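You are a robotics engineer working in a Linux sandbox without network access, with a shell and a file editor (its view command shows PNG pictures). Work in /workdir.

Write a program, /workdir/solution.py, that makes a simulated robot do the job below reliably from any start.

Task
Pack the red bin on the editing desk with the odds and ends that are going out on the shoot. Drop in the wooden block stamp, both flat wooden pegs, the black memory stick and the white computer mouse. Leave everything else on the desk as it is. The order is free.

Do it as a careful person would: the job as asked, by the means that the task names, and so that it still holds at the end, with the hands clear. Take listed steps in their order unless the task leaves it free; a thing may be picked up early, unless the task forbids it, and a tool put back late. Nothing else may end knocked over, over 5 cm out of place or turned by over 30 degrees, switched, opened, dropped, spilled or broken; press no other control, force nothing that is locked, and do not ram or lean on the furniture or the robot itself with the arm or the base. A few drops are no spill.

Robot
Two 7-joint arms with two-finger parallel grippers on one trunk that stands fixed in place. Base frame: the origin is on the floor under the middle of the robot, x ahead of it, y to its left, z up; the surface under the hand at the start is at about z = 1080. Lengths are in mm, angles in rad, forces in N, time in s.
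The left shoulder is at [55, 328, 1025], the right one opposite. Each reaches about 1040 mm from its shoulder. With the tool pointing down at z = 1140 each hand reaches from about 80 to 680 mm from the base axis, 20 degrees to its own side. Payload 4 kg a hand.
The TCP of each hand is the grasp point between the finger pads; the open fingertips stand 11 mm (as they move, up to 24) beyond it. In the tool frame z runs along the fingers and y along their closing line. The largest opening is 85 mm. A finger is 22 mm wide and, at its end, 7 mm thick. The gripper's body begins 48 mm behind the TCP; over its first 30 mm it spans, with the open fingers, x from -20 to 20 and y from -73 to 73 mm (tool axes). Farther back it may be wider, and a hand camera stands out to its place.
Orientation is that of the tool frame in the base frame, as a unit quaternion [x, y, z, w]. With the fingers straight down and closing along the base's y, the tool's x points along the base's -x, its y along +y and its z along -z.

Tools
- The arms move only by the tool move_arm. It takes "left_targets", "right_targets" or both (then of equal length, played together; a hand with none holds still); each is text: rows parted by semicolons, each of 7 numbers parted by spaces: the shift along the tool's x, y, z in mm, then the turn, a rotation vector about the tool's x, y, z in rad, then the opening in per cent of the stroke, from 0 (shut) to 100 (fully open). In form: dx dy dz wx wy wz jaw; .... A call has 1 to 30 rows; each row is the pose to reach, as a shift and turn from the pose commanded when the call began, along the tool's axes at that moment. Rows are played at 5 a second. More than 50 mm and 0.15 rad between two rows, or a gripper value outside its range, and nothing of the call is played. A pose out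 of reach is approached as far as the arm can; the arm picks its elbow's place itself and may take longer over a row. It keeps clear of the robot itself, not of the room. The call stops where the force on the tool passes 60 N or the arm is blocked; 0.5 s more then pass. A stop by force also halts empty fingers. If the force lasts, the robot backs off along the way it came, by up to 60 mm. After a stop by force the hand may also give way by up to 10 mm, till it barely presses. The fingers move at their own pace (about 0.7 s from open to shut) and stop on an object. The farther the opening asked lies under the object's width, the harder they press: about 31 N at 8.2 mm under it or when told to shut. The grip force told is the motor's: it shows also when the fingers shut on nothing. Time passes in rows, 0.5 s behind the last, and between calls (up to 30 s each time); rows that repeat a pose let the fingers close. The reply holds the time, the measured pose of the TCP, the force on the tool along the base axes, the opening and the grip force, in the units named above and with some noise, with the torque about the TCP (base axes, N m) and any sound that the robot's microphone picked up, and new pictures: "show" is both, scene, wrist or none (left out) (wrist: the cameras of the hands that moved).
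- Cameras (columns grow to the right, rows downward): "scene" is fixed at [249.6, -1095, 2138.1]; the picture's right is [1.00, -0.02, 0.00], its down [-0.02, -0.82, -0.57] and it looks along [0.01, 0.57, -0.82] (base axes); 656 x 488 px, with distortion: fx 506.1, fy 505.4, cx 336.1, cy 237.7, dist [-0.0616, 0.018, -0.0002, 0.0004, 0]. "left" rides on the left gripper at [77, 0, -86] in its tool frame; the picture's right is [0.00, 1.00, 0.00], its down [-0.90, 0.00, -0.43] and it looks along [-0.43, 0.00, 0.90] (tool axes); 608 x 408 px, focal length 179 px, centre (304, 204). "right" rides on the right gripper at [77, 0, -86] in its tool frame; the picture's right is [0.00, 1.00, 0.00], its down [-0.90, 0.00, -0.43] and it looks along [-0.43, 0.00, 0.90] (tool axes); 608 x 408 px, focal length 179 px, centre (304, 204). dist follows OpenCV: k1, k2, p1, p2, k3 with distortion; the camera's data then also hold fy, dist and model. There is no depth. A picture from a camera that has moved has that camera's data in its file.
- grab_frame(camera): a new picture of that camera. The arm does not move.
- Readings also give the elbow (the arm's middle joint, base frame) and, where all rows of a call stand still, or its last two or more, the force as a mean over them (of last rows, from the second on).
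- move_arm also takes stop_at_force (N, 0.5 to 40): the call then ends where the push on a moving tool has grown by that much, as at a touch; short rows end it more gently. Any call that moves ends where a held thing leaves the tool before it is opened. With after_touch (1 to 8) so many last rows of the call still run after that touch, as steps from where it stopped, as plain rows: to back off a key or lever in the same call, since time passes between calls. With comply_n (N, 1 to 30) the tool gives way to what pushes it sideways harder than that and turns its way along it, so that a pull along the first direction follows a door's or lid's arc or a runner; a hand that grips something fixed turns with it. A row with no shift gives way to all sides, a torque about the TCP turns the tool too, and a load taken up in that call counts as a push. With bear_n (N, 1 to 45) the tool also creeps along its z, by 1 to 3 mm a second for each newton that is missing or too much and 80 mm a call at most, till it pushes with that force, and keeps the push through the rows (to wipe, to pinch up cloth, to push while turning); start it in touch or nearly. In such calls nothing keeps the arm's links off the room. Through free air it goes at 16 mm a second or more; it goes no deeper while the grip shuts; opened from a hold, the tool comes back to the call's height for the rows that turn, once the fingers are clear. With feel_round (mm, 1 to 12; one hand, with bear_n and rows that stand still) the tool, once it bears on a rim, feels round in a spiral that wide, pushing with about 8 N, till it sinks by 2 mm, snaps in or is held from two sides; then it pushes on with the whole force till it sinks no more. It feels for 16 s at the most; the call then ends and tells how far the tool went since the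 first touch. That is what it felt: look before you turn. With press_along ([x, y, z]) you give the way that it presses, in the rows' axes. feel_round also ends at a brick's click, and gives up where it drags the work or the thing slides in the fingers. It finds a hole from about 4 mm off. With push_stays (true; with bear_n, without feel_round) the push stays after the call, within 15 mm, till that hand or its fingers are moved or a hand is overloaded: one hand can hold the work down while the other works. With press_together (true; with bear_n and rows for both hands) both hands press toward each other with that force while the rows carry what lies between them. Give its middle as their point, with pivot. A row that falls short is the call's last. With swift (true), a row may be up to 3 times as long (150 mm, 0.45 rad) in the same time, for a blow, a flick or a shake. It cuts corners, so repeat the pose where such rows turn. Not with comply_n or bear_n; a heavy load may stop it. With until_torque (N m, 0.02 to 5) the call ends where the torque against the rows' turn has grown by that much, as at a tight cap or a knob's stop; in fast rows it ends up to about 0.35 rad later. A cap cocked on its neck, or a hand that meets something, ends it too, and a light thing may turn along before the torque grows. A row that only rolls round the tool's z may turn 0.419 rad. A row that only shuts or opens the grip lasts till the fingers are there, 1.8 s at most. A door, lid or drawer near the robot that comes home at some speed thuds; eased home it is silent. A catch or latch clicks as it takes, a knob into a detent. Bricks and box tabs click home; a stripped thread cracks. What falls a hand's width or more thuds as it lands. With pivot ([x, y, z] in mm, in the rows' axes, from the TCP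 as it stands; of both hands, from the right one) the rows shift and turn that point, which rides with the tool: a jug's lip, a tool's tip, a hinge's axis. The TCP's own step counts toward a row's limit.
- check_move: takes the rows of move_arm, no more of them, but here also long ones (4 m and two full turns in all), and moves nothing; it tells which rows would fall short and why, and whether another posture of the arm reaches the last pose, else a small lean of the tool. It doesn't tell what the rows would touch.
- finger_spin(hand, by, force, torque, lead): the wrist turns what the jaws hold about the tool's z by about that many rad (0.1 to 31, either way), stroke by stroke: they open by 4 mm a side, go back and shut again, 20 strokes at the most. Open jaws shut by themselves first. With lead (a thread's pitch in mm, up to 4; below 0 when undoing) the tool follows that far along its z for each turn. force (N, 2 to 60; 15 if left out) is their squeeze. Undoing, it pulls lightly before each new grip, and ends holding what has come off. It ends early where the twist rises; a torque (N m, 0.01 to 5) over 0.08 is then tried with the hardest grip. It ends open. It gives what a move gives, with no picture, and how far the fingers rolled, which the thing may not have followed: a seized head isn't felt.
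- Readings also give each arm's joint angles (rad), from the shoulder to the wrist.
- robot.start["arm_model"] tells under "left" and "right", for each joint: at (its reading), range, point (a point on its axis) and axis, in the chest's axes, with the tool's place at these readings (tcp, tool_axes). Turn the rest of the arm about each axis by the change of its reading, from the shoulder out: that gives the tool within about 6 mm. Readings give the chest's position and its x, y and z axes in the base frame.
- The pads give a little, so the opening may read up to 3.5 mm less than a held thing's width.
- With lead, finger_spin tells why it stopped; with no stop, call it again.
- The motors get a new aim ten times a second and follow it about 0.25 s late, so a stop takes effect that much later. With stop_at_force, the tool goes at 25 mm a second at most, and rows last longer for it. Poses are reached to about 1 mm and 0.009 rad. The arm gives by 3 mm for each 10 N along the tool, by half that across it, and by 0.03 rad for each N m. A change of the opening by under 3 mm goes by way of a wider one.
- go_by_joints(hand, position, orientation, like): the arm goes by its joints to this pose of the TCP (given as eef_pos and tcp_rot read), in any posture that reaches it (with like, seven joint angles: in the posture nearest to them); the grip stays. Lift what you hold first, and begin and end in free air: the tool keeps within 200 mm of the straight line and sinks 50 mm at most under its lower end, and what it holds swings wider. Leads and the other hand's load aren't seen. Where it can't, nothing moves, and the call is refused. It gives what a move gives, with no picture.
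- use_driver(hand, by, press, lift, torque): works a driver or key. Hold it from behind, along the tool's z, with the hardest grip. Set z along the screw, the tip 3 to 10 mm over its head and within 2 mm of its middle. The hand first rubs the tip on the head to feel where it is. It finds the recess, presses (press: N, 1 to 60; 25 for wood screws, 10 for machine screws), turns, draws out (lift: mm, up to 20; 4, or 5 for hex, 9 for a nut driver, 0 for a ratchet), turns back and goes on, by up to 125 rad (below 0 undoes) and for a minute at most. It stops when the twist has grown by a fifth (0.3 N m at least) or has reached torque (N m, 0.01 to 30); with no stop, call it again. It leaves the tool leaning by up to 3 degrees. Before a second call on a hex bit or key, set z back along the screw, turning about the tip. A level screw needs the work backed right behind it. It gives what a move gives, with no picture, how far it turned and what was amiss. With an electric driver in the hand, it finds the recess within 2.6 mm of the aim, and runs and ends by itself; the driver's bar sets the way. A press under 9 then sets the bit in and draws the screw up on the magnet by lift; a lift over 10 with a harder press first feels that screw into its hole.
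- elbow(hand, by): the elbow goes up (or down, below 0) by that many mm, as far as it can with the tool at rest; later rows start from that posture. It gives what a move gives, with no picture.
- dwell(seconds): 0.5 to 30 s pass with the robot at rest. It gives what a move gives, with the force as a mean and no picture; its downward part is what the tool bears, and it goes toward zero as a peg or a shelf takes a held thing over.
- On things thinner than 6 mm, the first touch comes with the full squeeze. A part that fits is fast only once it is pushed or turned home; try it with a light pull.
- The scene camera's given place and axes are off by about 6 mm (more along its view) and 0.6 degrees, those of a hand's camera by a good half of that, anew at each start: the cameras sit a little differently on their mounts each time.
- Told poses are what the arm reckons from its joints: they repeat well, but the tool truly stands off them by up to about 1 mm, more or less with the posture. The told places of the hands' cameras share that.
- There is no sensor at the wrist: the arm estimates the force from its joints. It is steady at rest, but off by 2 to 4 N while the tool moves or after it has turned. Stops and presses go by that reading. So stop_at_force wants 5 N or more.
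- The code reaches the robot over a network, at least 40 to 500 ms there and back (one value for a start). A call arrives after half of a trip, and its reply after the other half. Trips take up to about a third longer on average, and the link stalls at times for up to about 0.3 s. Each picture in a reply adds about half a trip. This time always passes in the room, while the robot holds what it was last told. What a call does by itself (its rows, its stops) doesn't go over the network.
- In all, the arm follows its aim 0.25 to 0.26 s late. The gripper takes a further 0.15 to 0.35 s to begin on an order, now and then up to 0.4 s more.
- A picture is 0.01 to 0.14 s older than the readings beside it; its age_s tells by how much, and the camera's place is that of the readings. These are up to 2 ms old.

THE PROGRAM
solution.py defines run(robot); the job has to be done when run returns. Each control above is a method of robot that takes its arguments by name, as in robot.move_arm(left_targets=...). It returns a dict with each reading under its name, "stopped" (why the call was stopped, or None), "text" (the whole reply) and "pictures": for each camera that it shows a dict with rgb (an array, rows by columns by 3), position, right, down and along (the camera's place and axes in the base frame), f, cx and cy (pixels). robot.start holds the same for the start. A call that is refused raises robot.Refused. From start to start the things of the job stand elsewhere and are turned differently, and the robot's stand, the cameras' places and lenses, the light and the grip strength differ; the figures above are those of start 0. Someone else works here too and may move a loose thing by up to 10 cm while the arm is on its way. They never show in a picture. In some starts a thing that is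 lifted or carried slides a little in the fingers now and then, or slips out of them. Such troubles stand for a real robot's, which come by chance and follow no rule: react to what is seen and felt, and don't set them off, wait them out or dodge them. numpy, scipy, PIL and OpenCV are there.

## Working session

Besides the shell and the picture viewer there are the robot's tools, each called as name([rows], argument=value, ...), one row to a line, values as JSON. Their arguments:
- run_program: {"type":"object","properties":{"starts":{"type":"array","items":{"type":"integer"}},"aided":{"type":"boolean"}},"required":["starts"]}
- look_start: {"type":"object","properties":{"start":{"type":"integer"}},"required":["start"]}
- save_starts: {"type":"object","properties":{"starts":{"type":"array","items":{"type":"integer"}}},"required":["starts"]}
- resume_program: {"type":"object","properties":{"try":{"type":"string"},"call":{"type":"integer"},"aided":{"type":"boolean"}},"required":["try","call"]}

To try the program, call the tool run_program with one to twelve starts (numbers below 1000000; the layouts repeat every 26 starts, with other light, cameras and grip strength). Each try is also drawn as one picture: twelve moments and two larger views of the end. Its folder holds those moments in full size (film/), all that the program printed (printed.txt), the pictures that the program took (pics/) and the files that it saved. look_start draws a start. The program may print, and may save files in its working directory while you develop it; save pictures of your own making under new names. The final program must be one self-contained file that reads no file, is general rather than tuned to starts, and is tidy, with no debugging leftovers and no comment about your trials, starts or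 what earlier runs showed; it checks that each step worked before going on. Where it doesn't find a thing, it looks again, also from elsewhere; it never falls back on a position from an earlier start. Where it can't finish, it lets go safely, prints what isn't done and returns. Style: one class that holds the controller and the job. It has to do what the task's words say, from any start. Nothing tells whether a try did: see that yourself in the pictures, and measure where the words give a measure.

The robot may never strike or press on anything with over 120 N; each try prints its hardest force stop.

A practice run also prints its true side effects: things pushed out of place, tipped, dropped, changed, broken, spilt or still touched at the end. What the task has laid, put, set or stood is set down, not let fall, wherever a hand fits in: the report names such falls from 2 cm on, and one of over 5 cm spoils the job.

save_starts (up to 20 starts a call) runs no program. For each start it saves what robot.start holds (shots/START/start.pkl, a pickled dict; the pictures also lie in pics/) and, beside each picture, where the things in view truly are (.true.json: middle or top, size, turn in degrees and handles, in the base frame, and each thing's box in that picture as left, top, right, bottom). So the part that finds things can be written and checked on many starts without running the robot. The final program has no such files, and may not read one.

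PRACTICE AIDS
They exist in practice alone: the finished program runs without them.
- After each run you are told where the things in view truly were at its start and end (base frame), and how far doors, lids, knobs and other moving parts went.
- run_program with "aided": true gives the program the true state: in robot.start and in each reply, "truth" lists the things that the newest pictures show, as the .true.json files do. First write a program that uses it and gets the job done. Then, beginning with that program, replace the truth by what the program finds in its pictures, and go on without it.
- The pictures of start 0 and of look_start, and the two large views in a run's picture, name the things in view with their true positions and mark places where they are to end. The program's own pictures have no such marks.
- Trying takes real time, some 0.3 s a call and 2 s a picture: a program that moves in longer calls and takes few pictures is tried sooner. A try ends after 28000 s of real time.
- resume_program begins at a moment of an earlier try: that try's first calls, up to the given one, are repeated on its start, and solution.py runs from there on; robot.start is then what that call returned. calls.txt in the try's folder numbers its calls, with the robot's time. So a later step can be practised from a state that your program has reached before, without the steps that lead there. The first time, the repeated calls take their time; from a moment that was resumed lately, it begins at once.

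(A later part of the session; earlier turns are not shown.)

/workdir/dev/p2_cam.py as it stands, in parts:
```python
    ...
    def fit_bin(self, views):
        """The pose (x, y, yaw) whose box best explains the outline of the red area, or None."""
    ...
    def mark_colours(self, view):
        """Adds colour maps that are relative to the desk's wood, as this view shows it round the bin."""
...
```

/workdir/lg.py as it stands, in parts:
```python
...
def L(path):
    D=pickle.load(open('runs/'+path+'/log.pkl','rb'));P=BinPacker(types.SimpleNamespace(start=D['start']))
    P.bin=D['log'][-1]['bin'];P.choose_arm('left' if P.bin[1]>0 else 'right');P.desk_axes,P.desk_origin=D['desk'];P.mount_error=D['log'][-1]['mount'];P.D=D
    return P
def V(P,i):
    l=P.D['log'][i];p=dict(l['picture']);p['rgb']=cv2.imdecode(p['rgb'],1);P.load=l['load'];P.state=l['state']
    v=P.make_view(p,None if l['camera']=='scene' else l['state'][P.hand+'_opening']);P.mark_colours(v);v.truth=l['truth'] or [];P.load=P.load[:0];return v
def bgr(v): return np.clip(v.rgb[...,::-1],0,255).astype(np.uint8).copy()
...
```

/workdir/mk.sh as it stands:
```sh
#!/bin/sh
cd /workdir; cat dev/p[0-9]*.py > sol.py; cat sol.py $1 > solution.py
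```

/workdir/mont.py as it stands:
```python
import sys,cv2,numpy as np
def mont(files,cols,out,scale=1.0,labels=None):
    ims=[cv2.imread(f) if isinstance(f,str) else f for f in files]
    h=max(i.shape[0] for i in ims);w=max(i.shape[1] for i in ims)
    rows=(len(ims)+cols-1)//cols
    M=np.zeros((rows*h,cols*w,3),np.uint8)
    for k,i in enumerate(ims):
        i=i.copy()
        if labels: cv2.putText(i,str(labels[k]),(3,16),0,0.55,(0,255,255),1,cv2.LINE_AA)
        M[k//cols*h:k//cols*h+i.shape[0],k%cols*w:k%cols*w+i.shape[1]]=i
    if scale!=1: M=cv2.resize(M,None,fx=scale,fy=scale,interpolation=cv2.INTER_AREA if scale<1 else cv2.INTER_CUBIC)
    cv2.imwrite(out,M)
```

```bash
cd /workdir && cat lg.py t_ev.py t_det.py data.py; ls runs; ls runs/010* | head -30
```

```text
import pickle,types,numpy as np,cv2,sol
from sol import *
from mont import mont
np.set_printoptions(suppress=True,linewidth=180,precision=2)
def L(path):
    D=pickle.load(open('runs/'+path+'/log.pkl','rb'));P=BinPacker(types.SimpleNamespace(start=D['start']))
    P.bin=D['log'][-1]['bin'];P.choose_arm('left' if P.bin[1]>0 else 'right');P.desk_axes,P.desk_origin=D['desk'];P.mount_error=D['log'][-1]['mount'];P.D=D
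    return P
def V(P,i):
    l=P.D['log'][i];p=dict(l['picture']);p['rgb']=cv2.imdecode(p['rgb'],1);P.load=l['load'];P.state=l['state']
    v=P.make_view(p,None if l['camera']=='scene' else l['state'][P.hand+'_opening']);P.mark_colours(v);v.truth=l['truth'] or [];P.load=P.load[:0];return v
def bgr(v): return np.clip(v.rgb[...,::-1],0,255).astype(np.uint8).copy()
def binlog(path):
    D=pickle.load(open('runs/'+path+'/log.pkl','rb'));last=None
    for i,l in enumerate(D['log']):
        b=[(t['centre'][:2],t['yaw']) for t in l['truth'] or [] if t['name']=='outgoing bin']
        if b and b!=last: print(path,i,l['state']['clock'],b);last=b
# single-view detector statistics against logged truth
from lg import *
import sys,glob,os,multiprocessing as mp
NM={'archive stamp':'stamp','wooden peg':'peg','memory stick':'stick','computer mouse':'mouse'}
def truths(P,v):
    o=[]
    for t in v.truth:
        if t['name'] in NM and not(t['name']=='memory stick' and P.on_desk(np.array(t['centre']))[1]>415 and P.on_desk(np.array(t['centre']))[0]>0): o.append((NM[t['name']],np.array(t['centre']),np.radians(t['yaw']),t))
    return o
def one(a):
    path,names=a;P=L(path);rows=[];fp=[]
    for i,l in enumerate(P.D['log']):
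        if l['camera']=='scene': continue
        v=V(P,i);T=truths(P,v)
        for name in names:
            F=sorted([f for k in KINDS if k.name==name for f in P.detect([v],k)],key=lambda f:-f.score)
            F=[f for f in F if P.bin_outline(f.place,P.bin)>0]
            used=set()
            for n,c,yaw,t in T:
                if n!=name or P.bin_outline(c[:2],P.bin)<0: continue
                k=[k for k in KINDS if k.name==name][0]
                near=[f for f in F if f.kind is k and np.linalg.norm(f.place-c[:2])<14];used|={id(f) for f in near}
                sl=np.linalg.norm(v.eye[:2]-c[:2])/(v.eye[2]-DESK-k.level)
                if np.isfinite(P.match(v,k,np.array([[*c[:2],yaw]]))[0]) and sl<0.9:
                    f=near[0] if near else None;e=(f.place-c[:2])@P.flat_axes(yaw).T if f else [0,0]
                    rows.append((name,path,i,round(sl,2),round(v.eye[2]-DESK),f.score if f else 0,*e,np.degrees(P.wrap(2*(f.yaw-yaw))/2) if f else 0))
            fp+=[(name+('L' if name=='stamp' and f.level<30 else ''),round(float(f.score),2),path,i,P.on_desk(f.place).round().tolist()) for f in F if id(f) not in used and f.score>.45 and not(name=='peg' and any('peg' in t['name'] and np.linalg.norm(f.place-t['centre'][:2])<18 for t in v.truth))]
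    return rows,fp
if __name__=='__main__':
    names=sys.argv[1].split(',');paths=sorted(os.path.basename(os.path.dirname(p)) for g in sys.argv[2:] for p in glob.glob(f'runs/{g}*/log.pkl'))
    R=mp.Pool(2).map(one,[(p,names) for p in paths]);rows=[r for a,b in R for r in a];fp=[r for a,b in R for r in b]
    for n in names:
        r=[x for x in rows if x[0]==n];s=np.array([x[5:] for x in r]);close=np.array([x[4]<250 for x in r]);ok=s[:,0]>0
        print(n,len(r),'score pct 5/20/50',np.percentile(s[:,0],[5,20,50]),'close',np.sort(s[close,0])[:8],'err90 along/across/yaw',np.percentile(np.abs(s[ok,1:]),90,axis=0),'close max',np.abs(s[ok&close,1:]).max(0))
        print('  worst',[(x[1][4:],x[2],x[3].item(),x[4],round(float(x[5]),2)) for x in sorted(r,key=lambda x:x[5])[:5]])
        for m in (n,n+'L'):
            f=sorted([x for x in fp if x[0]==m],key=lambda x:-x[1])
            if f: print('  false',m,len(f),[(x[1],x[2][4:],x[3],x[4]) for x in f[:5]])
from data import *
import time,sys
NM={'stamp':'archive stamp','peg':'wooden peg','stick':'memory stick','mouse':'computer mouse'}
for p in (sys.argv[1:] or SETS):
    P,W,S,T=cal(p);W=W[:9];line=p[5:]
    for k in KINDS:
        n=k.name;t=time.time();F=P.detect(W,k);t=time.time()-t
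        tr=[x for x in job(P,T) if x['name']==NM[n]];line+=f' | {n} {t:.1f}s'
        for f in F[:WANTED[n]+1]:
            x=min(tr,key=lambda x:np.linalg.norm(f.place-x['centre'][:2]));d=np.linalg.norm(f.place-x['centre'][:2])
            line+=f" {f.score:.2f}"+(f"({d:.1f},{(np.degrees(f.yaw)-x['yaw']+90)%180-90:.0f})" if d<15 else f"X{P.on_desk(f.place).round()}")
    print(line)
import pickle,numpy as np,types,glob,cv2
import sol
from sol import *
from deskf import frame
np.set_printoptions(suppress=True,linewidth=160,precision=2)
def load(path,n=None):
    D=pickle.load(open(path+'/log.pkl','rb'));st=D['start']
    P=BinPacker(types.SimpleNamespace(start=st))
    P.bin=P.fit_bin([P.make_view(st['pictures']['scene'])]);P.choose_arm('left' if P.bin[1]>0 else 'right')
    views=[];T={}
    for l in D['log'][:n]:
        v=P.make_view(l['picture'],None if l['camera']=='scene' else l['state'][P.hand+'_opening']);P.mark_colours(v);v.truth=l.get('truth');v.state=l['state'];views.append(v)
    for tr in [st.get('truth')]+[v.truth for v in views[:11]]:
        for t in tr or []: T.setdefault((t['name'],tuple(t['centre'])),t)
    P.find_desk_edge(views[:2])
    return P,views,list(T.values()),D
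def bgr(v): return np.clip(v.rgb[...,::-1],0,255).astype(np.uint8).copy()
def cal(path):
    import os
    P,V,T,D=load(path);f=path+'/mount.npy'
    W=[v for v in V if v.on_hand]
    if os.path.exists(f): P.mount_error=np.load(f)
    else: P.calibrate(W[:9]);np.save(f,P.mount_error)
    W=[P.remounted(v,P.mount_error) for v in W];P.bin=P.fit_bin(W[:9]);S=[v for v in V if not v.on_hand]
    P.find_desk_edge(W[:9])
    return P,W,S,T
SETS=['runs/'+p for p in ['007_start13','007_start24','008_start39','008_start38','008_start47','008_start28']]
def job(P,T): return [t for t in T if t['name'] in('archive stamp','wooden peg','computer mouse') or (t['name']=='memory stick' and P.on_desk(np.array(t['centre']))[0]<0)]
003_start0
004_start0
005_start0
006_start0
007_start13
007_start24
008_start28
008_start38
008_start39
008_start47
009_start38
010_start11
010_start13
010_start21
010_start24
010_start39
010_start9
runs/010_start11:
calls.txt
film
film.png
log.pkl
pics
printed.txt
solution.py
trace.txt

runs/010_start13:
calls.txt
film
film.png
log.pkl
pics
printed.txt
solution.py
trace.txt

runs/010_start21:
calls.txt
film
film.png
log.pkl
pics
printed.txt
solution.py
trace.txt
```

View /workdir/start0/pics/000_scene.png

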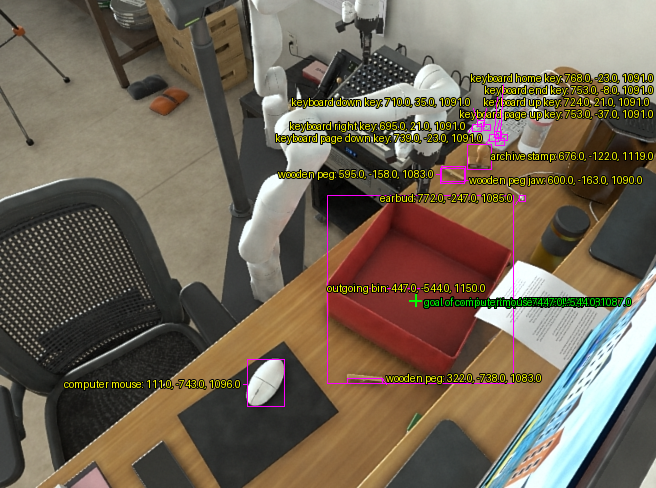

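```bash
cd /workdir && export OMP_NUM_THREADS=1 && ./mk.sh dev/d2.py && time python3 t_ev.py stamp,peg,stick,mouse 009 010
```

```text
stamp 37 score pct 5/20/50 [0.36 0.59 0.69] close [0.66 0.68 0.69 0.7  0.71 0.71 0.72 0.73] err90 along/across/yaw [ 2.4   2.57 36.4 ] close max [ 2.23  1.71 14.  ]
  worst [('start11', 0, 0.74, 373, 0.31), ('start9', 8, 0.85, 347, 0.33), ('start13', 9, 0.55, 344, 0.37), ('start38', 6, 0.43, 328, 0.4), ('start21', 8, 0.7, 334, 0.47)]
  false stamp 1 [(0.47, 'start38', 0, [142.0, 5.0])]
  false stampL 27 [(0.63, 'start24', 9, [-278.0, 285.0]), (0.62, 'start24', 6, [-285.0, 266.0]), (0.58, 'start39', 8, [-402.0, 144.0]), (0.58, 'start39', 11, [-388.0, 121.0]), (0.57, 'start38', 7, [-329.0, 314.0])]
peg 55 score pct 5/20/50 [0.   0.87 0.95] close [0.89 0.91 0.91 0.94 0.95 0.95 0.95 0.95] err90 along/across/yaw [2.56 2.66 3.68] close max [2.57 1.48 3.96]
  worst [('start13', 0, 0.87, 374, 0.0), ('start13', 7, 0.77, 344, 0.0), ('start21', 0, 0.75, 360, 0.0), ('start39', 0, 0.88, 368, 0.0), ('start39', 14, 0.84, 325, 0.43)]
  false peg 62 [(0.72, 'start9', 5, [-329.0, 261.0]), (0.69, 'start11', 8, [-205.0, 164.0]), (0.67, 'start13', 9, [-178.0, 3.0]), (0.66, 'start11', 0, [-257.0, 158.0]), (0.62, 'start39', 9, [-426.0, 124.0])]
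stick 39 score pct 5/20/50 [0.71 0.8  0.88] close [0.72 0.74 0.77 0.81 0.86 0.86 0.87 0.87] err90 along/across/yaw [7.57 3.14 3.57] close max [7.6  2.26 3.19]
  worst [('start38', 8, 0.29, 333, 0.6), ('start39', 8, 0.64, 339, 0.61), ('start9', 14, 0.28, 217, 0.72), ('start21', 18, 0.41, 219, 0.74), ('start13', 9, 0.51, 344, 0.76)]
  false stick 4 [(0.52, 'start38', 5, [-254.0, -5.0]), (0.46, 'start13', 6, [-310.0, -12.0]), (0.46, 'start13', 16, [-168.0, -10.0]), (0.45, 'start24', 6, [-311.0, -14.0])]
mouse 27 score pct 5/20/50 [0.71 0.94 0.95] close [0.92 0.93 0.94 0.95 0.97 0.97 0.97 0.97] err90 along/across/yaw [2.02 2.14 5.45] close max [2.26 2.31 5.45]
  worst [('start21', 0, 0.73, 360, 0.64), ('start24', 4, 0.52, 343, 0.67), ('start39', 2, 0.3, 345, 0.79), ('start21', 4, 0.4, 329, 0.83), ('start39', 17, 0.69, 207, 0.92)]
  false mouse 4 [(0.53, 'start39', 14, [-638.0, 154.0]), (0.52, 'start39', 12, [-588.0, 71.0]), (0.47, 'start38', 14, [-586.0, 53.0]), (0.47, 'start9', 2, [223.0, -11.0])]
real	0m35.599s
user	1m3.986s
sys	0m0.689s
```

```bash
cd /workdir && cat mont.py && cat > /tmp/a.py <<'E'
import sys; sys.path.insert(0,'/workdir')
from lg import *
ims=[]
for p in ['010_start11','010_start13','010_start21','010_start24','010_start39','009_start38']:
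    P=L(p);v=V(P,len(P.D['log'])-1);ims.append(bgr(v))
im=np.vstack([np.hstack(ims[i:i+2]) for i in (0,2,4)]);cv2.imwrite('v/a.png',im)
E
python3 /tmp/a.py; cat runs/010_start13/trace.txt | cut -c1-200 | grep -v travel | head -70
```

```text
import sys,cv2,numpy as np
def mont(files,cols,out,scale=1.0,labels=None):
    ims=[cv2.imread(f) if isinstance(f,str) else f for f in files]
    h=max(i.shape[0] for i in ims);w=max(i.shape[1] for i in ims)
    rows=(len(ims)+cols-1)//cols
    M=np.zeros((rows*h,cols*w,3),np.uint8)
    for k,i in enumerate(ims):
        i=i.copy()
        if labels: cv2.putText(i,str(labels[k]),(3,16),0,0.55,(0,255,255),1,cv2.LINE_AA)
        M[k//cols*h:k//cols*h+i.shape[0],k%cols*w:k%cols*w+i.shape[1]]=i
    if scale!=1: M=cv2.resize(M,None,fx=scale,fy=scale,interpolation=cv2.INTER_AREA if scale<1 else cv2.INTER_CUBIC)
    cv2.imwrite(out,M)
28 settle [ 392.99  398.66 1340.      0.07   -0.34    0.2 ] gap 99 True miss [0.19 0.54 0.2  0.   0.01 0.  ] elbow off 14 [0.218, -0.058, 0.377, 0.99, 0.038, 1.861, -0.023]
pic 0
pic 1
pic 2
pic 3
pic 4
pic 5
pic 6
pic 7
pic 8
pic 9
52 grip stamp@[159. 708.]/115 0.68 o62 [ 0.28 -0.68 -0.01  0.    0.    0.51] gap 50 cost 0.0 | stamp@[159. 708.]/115 0.68 peg@[222. 494.]/37 0.86 peg@[547. 103.]/145 0.61 stick@[281. 768.]/94 0.91 mou
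pic 10
66 hover stamp@[159. 708.]/115 0.68 -> stamp@[159. 709.]/105 0.54
72 touch (np.float64(-0.8621352857328475),)
74 shut (31.2,)
74 setting (array([-69.17, -55.04,  -1.11,  -0.01,  -0.  ,   0.4 ]), array([25.]))
88 set (np.float64(-0.13887341814916), 31.2, True)
pic 11
95 lies stamp@[432. 317.]/51 0.68 : peg@[425. 321.]/51 0.48
95 grip stick@[280. 767.]/93 0.91 o46 [ 0.07 -0.01  0.01  0.   -0.58  0.64] gap 25 cost 0.0 | peg@[222. 494.]/37 0.86 peg@[547. 103.]/145 0.61 stick@[280. 767.]/93 0.91 mouse@[708. 146.]/150 0.98 stam
pic 12
102 hover stick@[280. 767.]/93 0.91 -> stick@[281. 768.]/95 0.90
110 touch (np.float64(-0.06836285291644861),)
112 shut (18.0,)
112 setting (array([66.32, 66.67, -1.81,  0.08, -0.05,  0.15]), array([23.]))
127 set (np.float64(-0.004796731185479075), 18.0, True)
pic 13
134 lies stick@[432. 499.]/171 0.91 : peg@[419. 318.]/46 0.51 peg@[399. 264.]/90 0.41
134 grip mouse@[708. 146.]/150 0.98 o85 [1.   0.08 0.35 0.01 0.58 0.92] gap 31 cost 0.5 | stamp@[432. 317.]/51 0.68 peg@[222. 494.]/37 0.86 peg@[547. 103.]/145 0.61 mouse@[708. 146.]/150 0.98 stick@[4
pic 14
140 hover mouse@[708. 146.]/150 0.98 -> mouse@[707. 145.]/149 0.97
149 touch (np.float64(1.9521053936560584),)
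151 shut (59.2,)
151 setting (array([ 62.9 , -58.68,   0.61,   0.01,  -0.01,   0.  ]), array([23.]))
166 set (np.float64(-3.192842018023839), 59.2, True)
pic 15
172 lies mouse@[523. 413.]/9 0.98 : mouse@[500. 406.]/31 0.54
172 grip peg@[222. 494.]/37 0.86 o40 [ 0.17 -0.34  0.22 -0.03 -0.03  0.49] gap 20 cost 1.1 | stamp@[432. 317.]/51 0.68 peg@[222. 494.]/37 0.86 peg@[547. 103.]/145 0.61 stick@[432. 499.]/171 0.91 mouse
pic 16
178 hover peg@[222. 494.]/37 0.86 -> peg@[224. 496.]/38 0.92
186 touch (np.float64(-0.4277864930364892),)
188 shut (10.0,)
188 setting (array([-8.98, 41.52, -1.27,  0.04,  0.01,  0.05]), array([22.]))
203 set (np.float64(-0.9346133256124176), 10.0, True)
pic 17
210 lies peg@[401. 427.]/126 0.86 : peg@[418. 318.]/40 0.47 peg@[450. 301.]/83 0.44
210 grip peg@[232. 442.]/127 0.60 o40 [ 0.44  0.15 -0.39  0.    4.01  0.77] gap 18 cost 1.4 | stamp@[432. 317.]/51 0.68 peg@[232. 442.]/127 0.60 stick@[432. 499.]/171 0.91 mouse@[523. 413.]/9 0.98 peg
pic 18
220 hover peg@[232. 442.]/127 0.52 -> 
pic 19
pic 20
```

View /workdir/v/a.png

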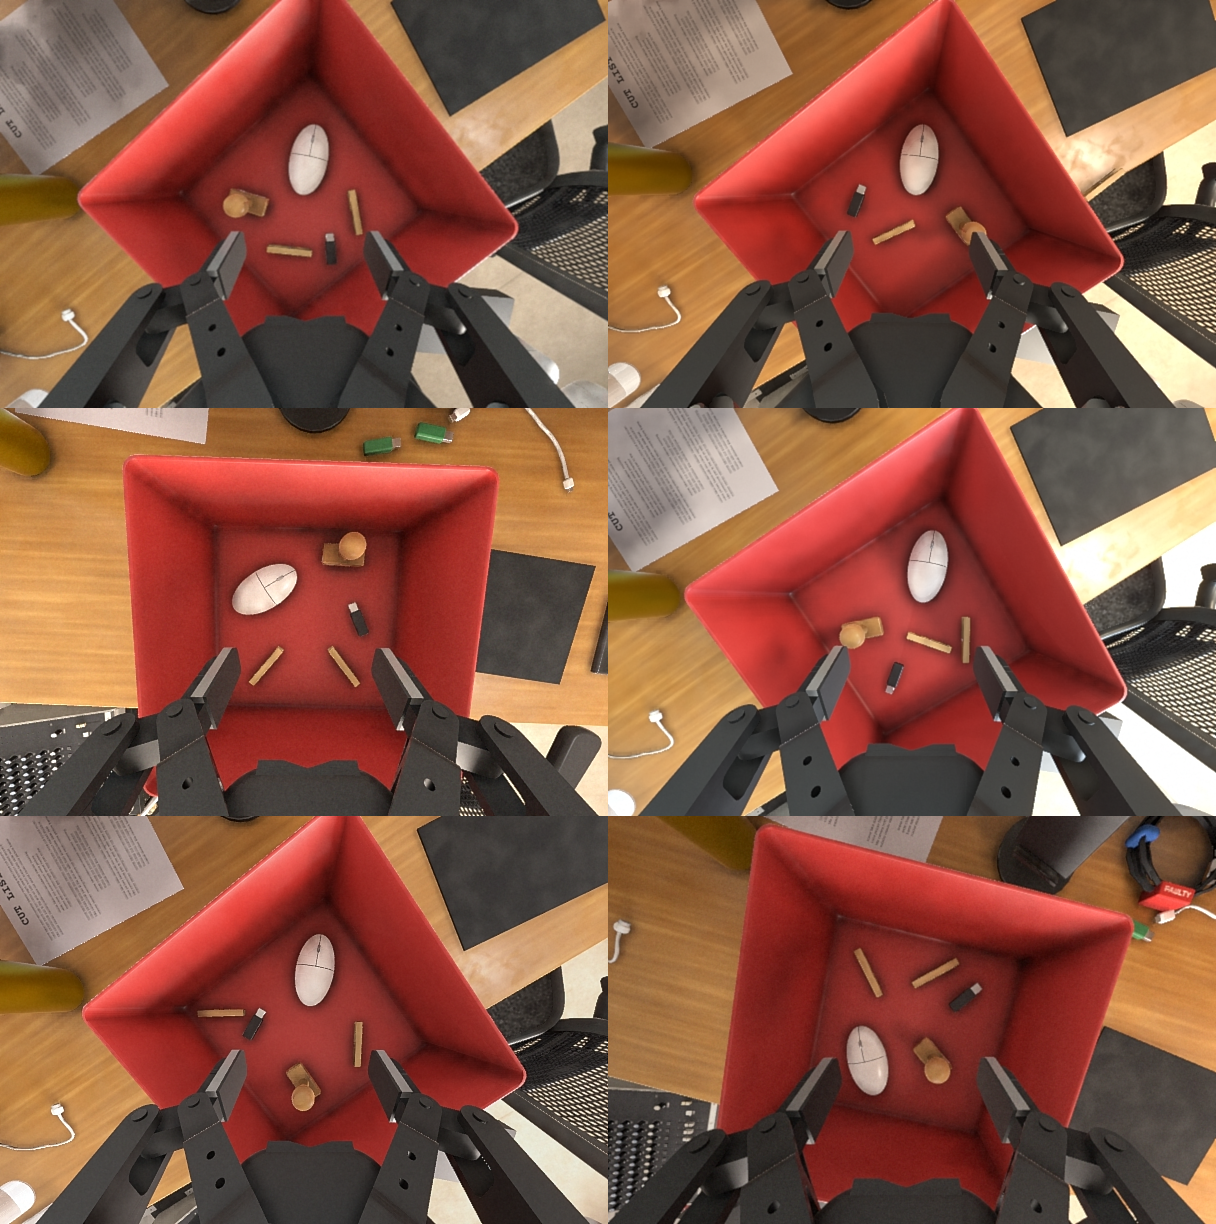

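```bash
cd /workdir && export OMP_NUM_THREADS=1 && cat > /tmp/a.py <<'E'
import sys,time; sys.path.insert(0,'/workdir')
from lg import *
for p in ['010_start11','010_start9','010_start13','010_start21','010_start24','010_start39','009_start38']:
    P=L(p);b0=P.bin.copy();o=[];o2=[];o3=[]
    tb=None
    for i in range(10,len(P.D['log'])):
        P.bin=b0.copy();v=V(P,i)
        t=[t for t in v.truth if t['name']=='outgoing bin']
        if t: tb=np.array(t[0]['centre'][:2])
        o.append(f"{v.astray}({np.linalg.norm(tb-b0[:2]):.0f})")
        P.bin=b0+[30,20,0];P.mark_colours(v);o2.append(str(v.astray))
        P.bin=b0.copy();t0=time.time();f=P.fit_bin([v]);o3.append('-' if f is None else f"{np.linalg.norm(f[:2]-tb):.0f}")
    print(p,' '.join(o),'\n   shifted',' '.join(o2),'\n   fit err',' '.join(o3),round(time.time()-t0,2))
E
python3 /tmp/a.py
```

```text
010_start11 0(1) 443(1) 11(1) 2144(1) 1788(6) 2262(18) 0(18) 4899(18) 2345(18) 2360(18) 2318(18) 
   shifted 0 6008 1224 2497 1788 4394 0 5820 1544 1213 3955 
   fit err 2 4 1 18 506 1 - 3 3 2 1 0.18
010_start9 0(2) 0(2) 3059(2) 44(2) 0(2) 593(2) 0(2) 710(2) 86(13) 4915(19) 3485(19) 
   shifted 78 3619 5220 334 558 593 30 10369 86 8878 10456 
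   fit err - 37 202 2 - 30 - 0 - 1 1 0.19
010_start13 0(1) 972(1) 0(1) 1440(1) 1582(1) 269(1) 1831(1) 2162(1) 1305(1) 900(1) 175(1) 
   shifted 46 2807 0 15295 1582 20565 9266 15984 2004 7537 9596 
   fit err 0 2 - 5 581 1 4 44 0 1 1 0.22
010_start21 29(1) 533(1) 79(1) 9(1) 0(1) 375(1) 0(1) 477(1) 0(1) 1211(1) 609(1) 
   shifted 1070 3332 3364 30 4204 3313 0 6629 0 19020 13632 
   fit err 2 2 1 2 1 2 - 0 - 3 1 0.24
010_start24 0(1) 0(1) 0(1) 0(1) 0(1) 737(1) 930(1) 258(1) 1506(1) 1916(1) 429(1) 
   shifted 182 3656 782 38 2771 13560 930 14402 7909 6427 9975 
   fit err - 14 4 31 2 1 - 1 1 2 1 0.23
010_start39 0(1) 0(1) 108(1) 0(1) 153(1) 0(1) 1056(1) 44(1) 423(1) 0(1) 0(1) 1173(4) 0(4) 1877(4) 1886(4) 656(4) 193(4) 542(4) 
   shifted 0 183 108 0 153 19 6872 936 1634 0 390 1173 17675 7521 7534 7987 3362 8816 
   fit err 1 - 1 2 - 1 1 2 2 - 37 - 1 1 1 1 1 1 0.23
009_start38 0(2) 0(2) 0(2) 339(2) 0(2) 574(2) 0(2) 37(2) 77(2) 605(2) 3581(2) 2398(2) 2063(2) 
   shifted 559 12906 10884 18853 0 3640 1897 21059 77 9460 7663 2797 14972 
   fit err - 20 2 2 - 2 - 1 - 2 416 3 2 0.24
```

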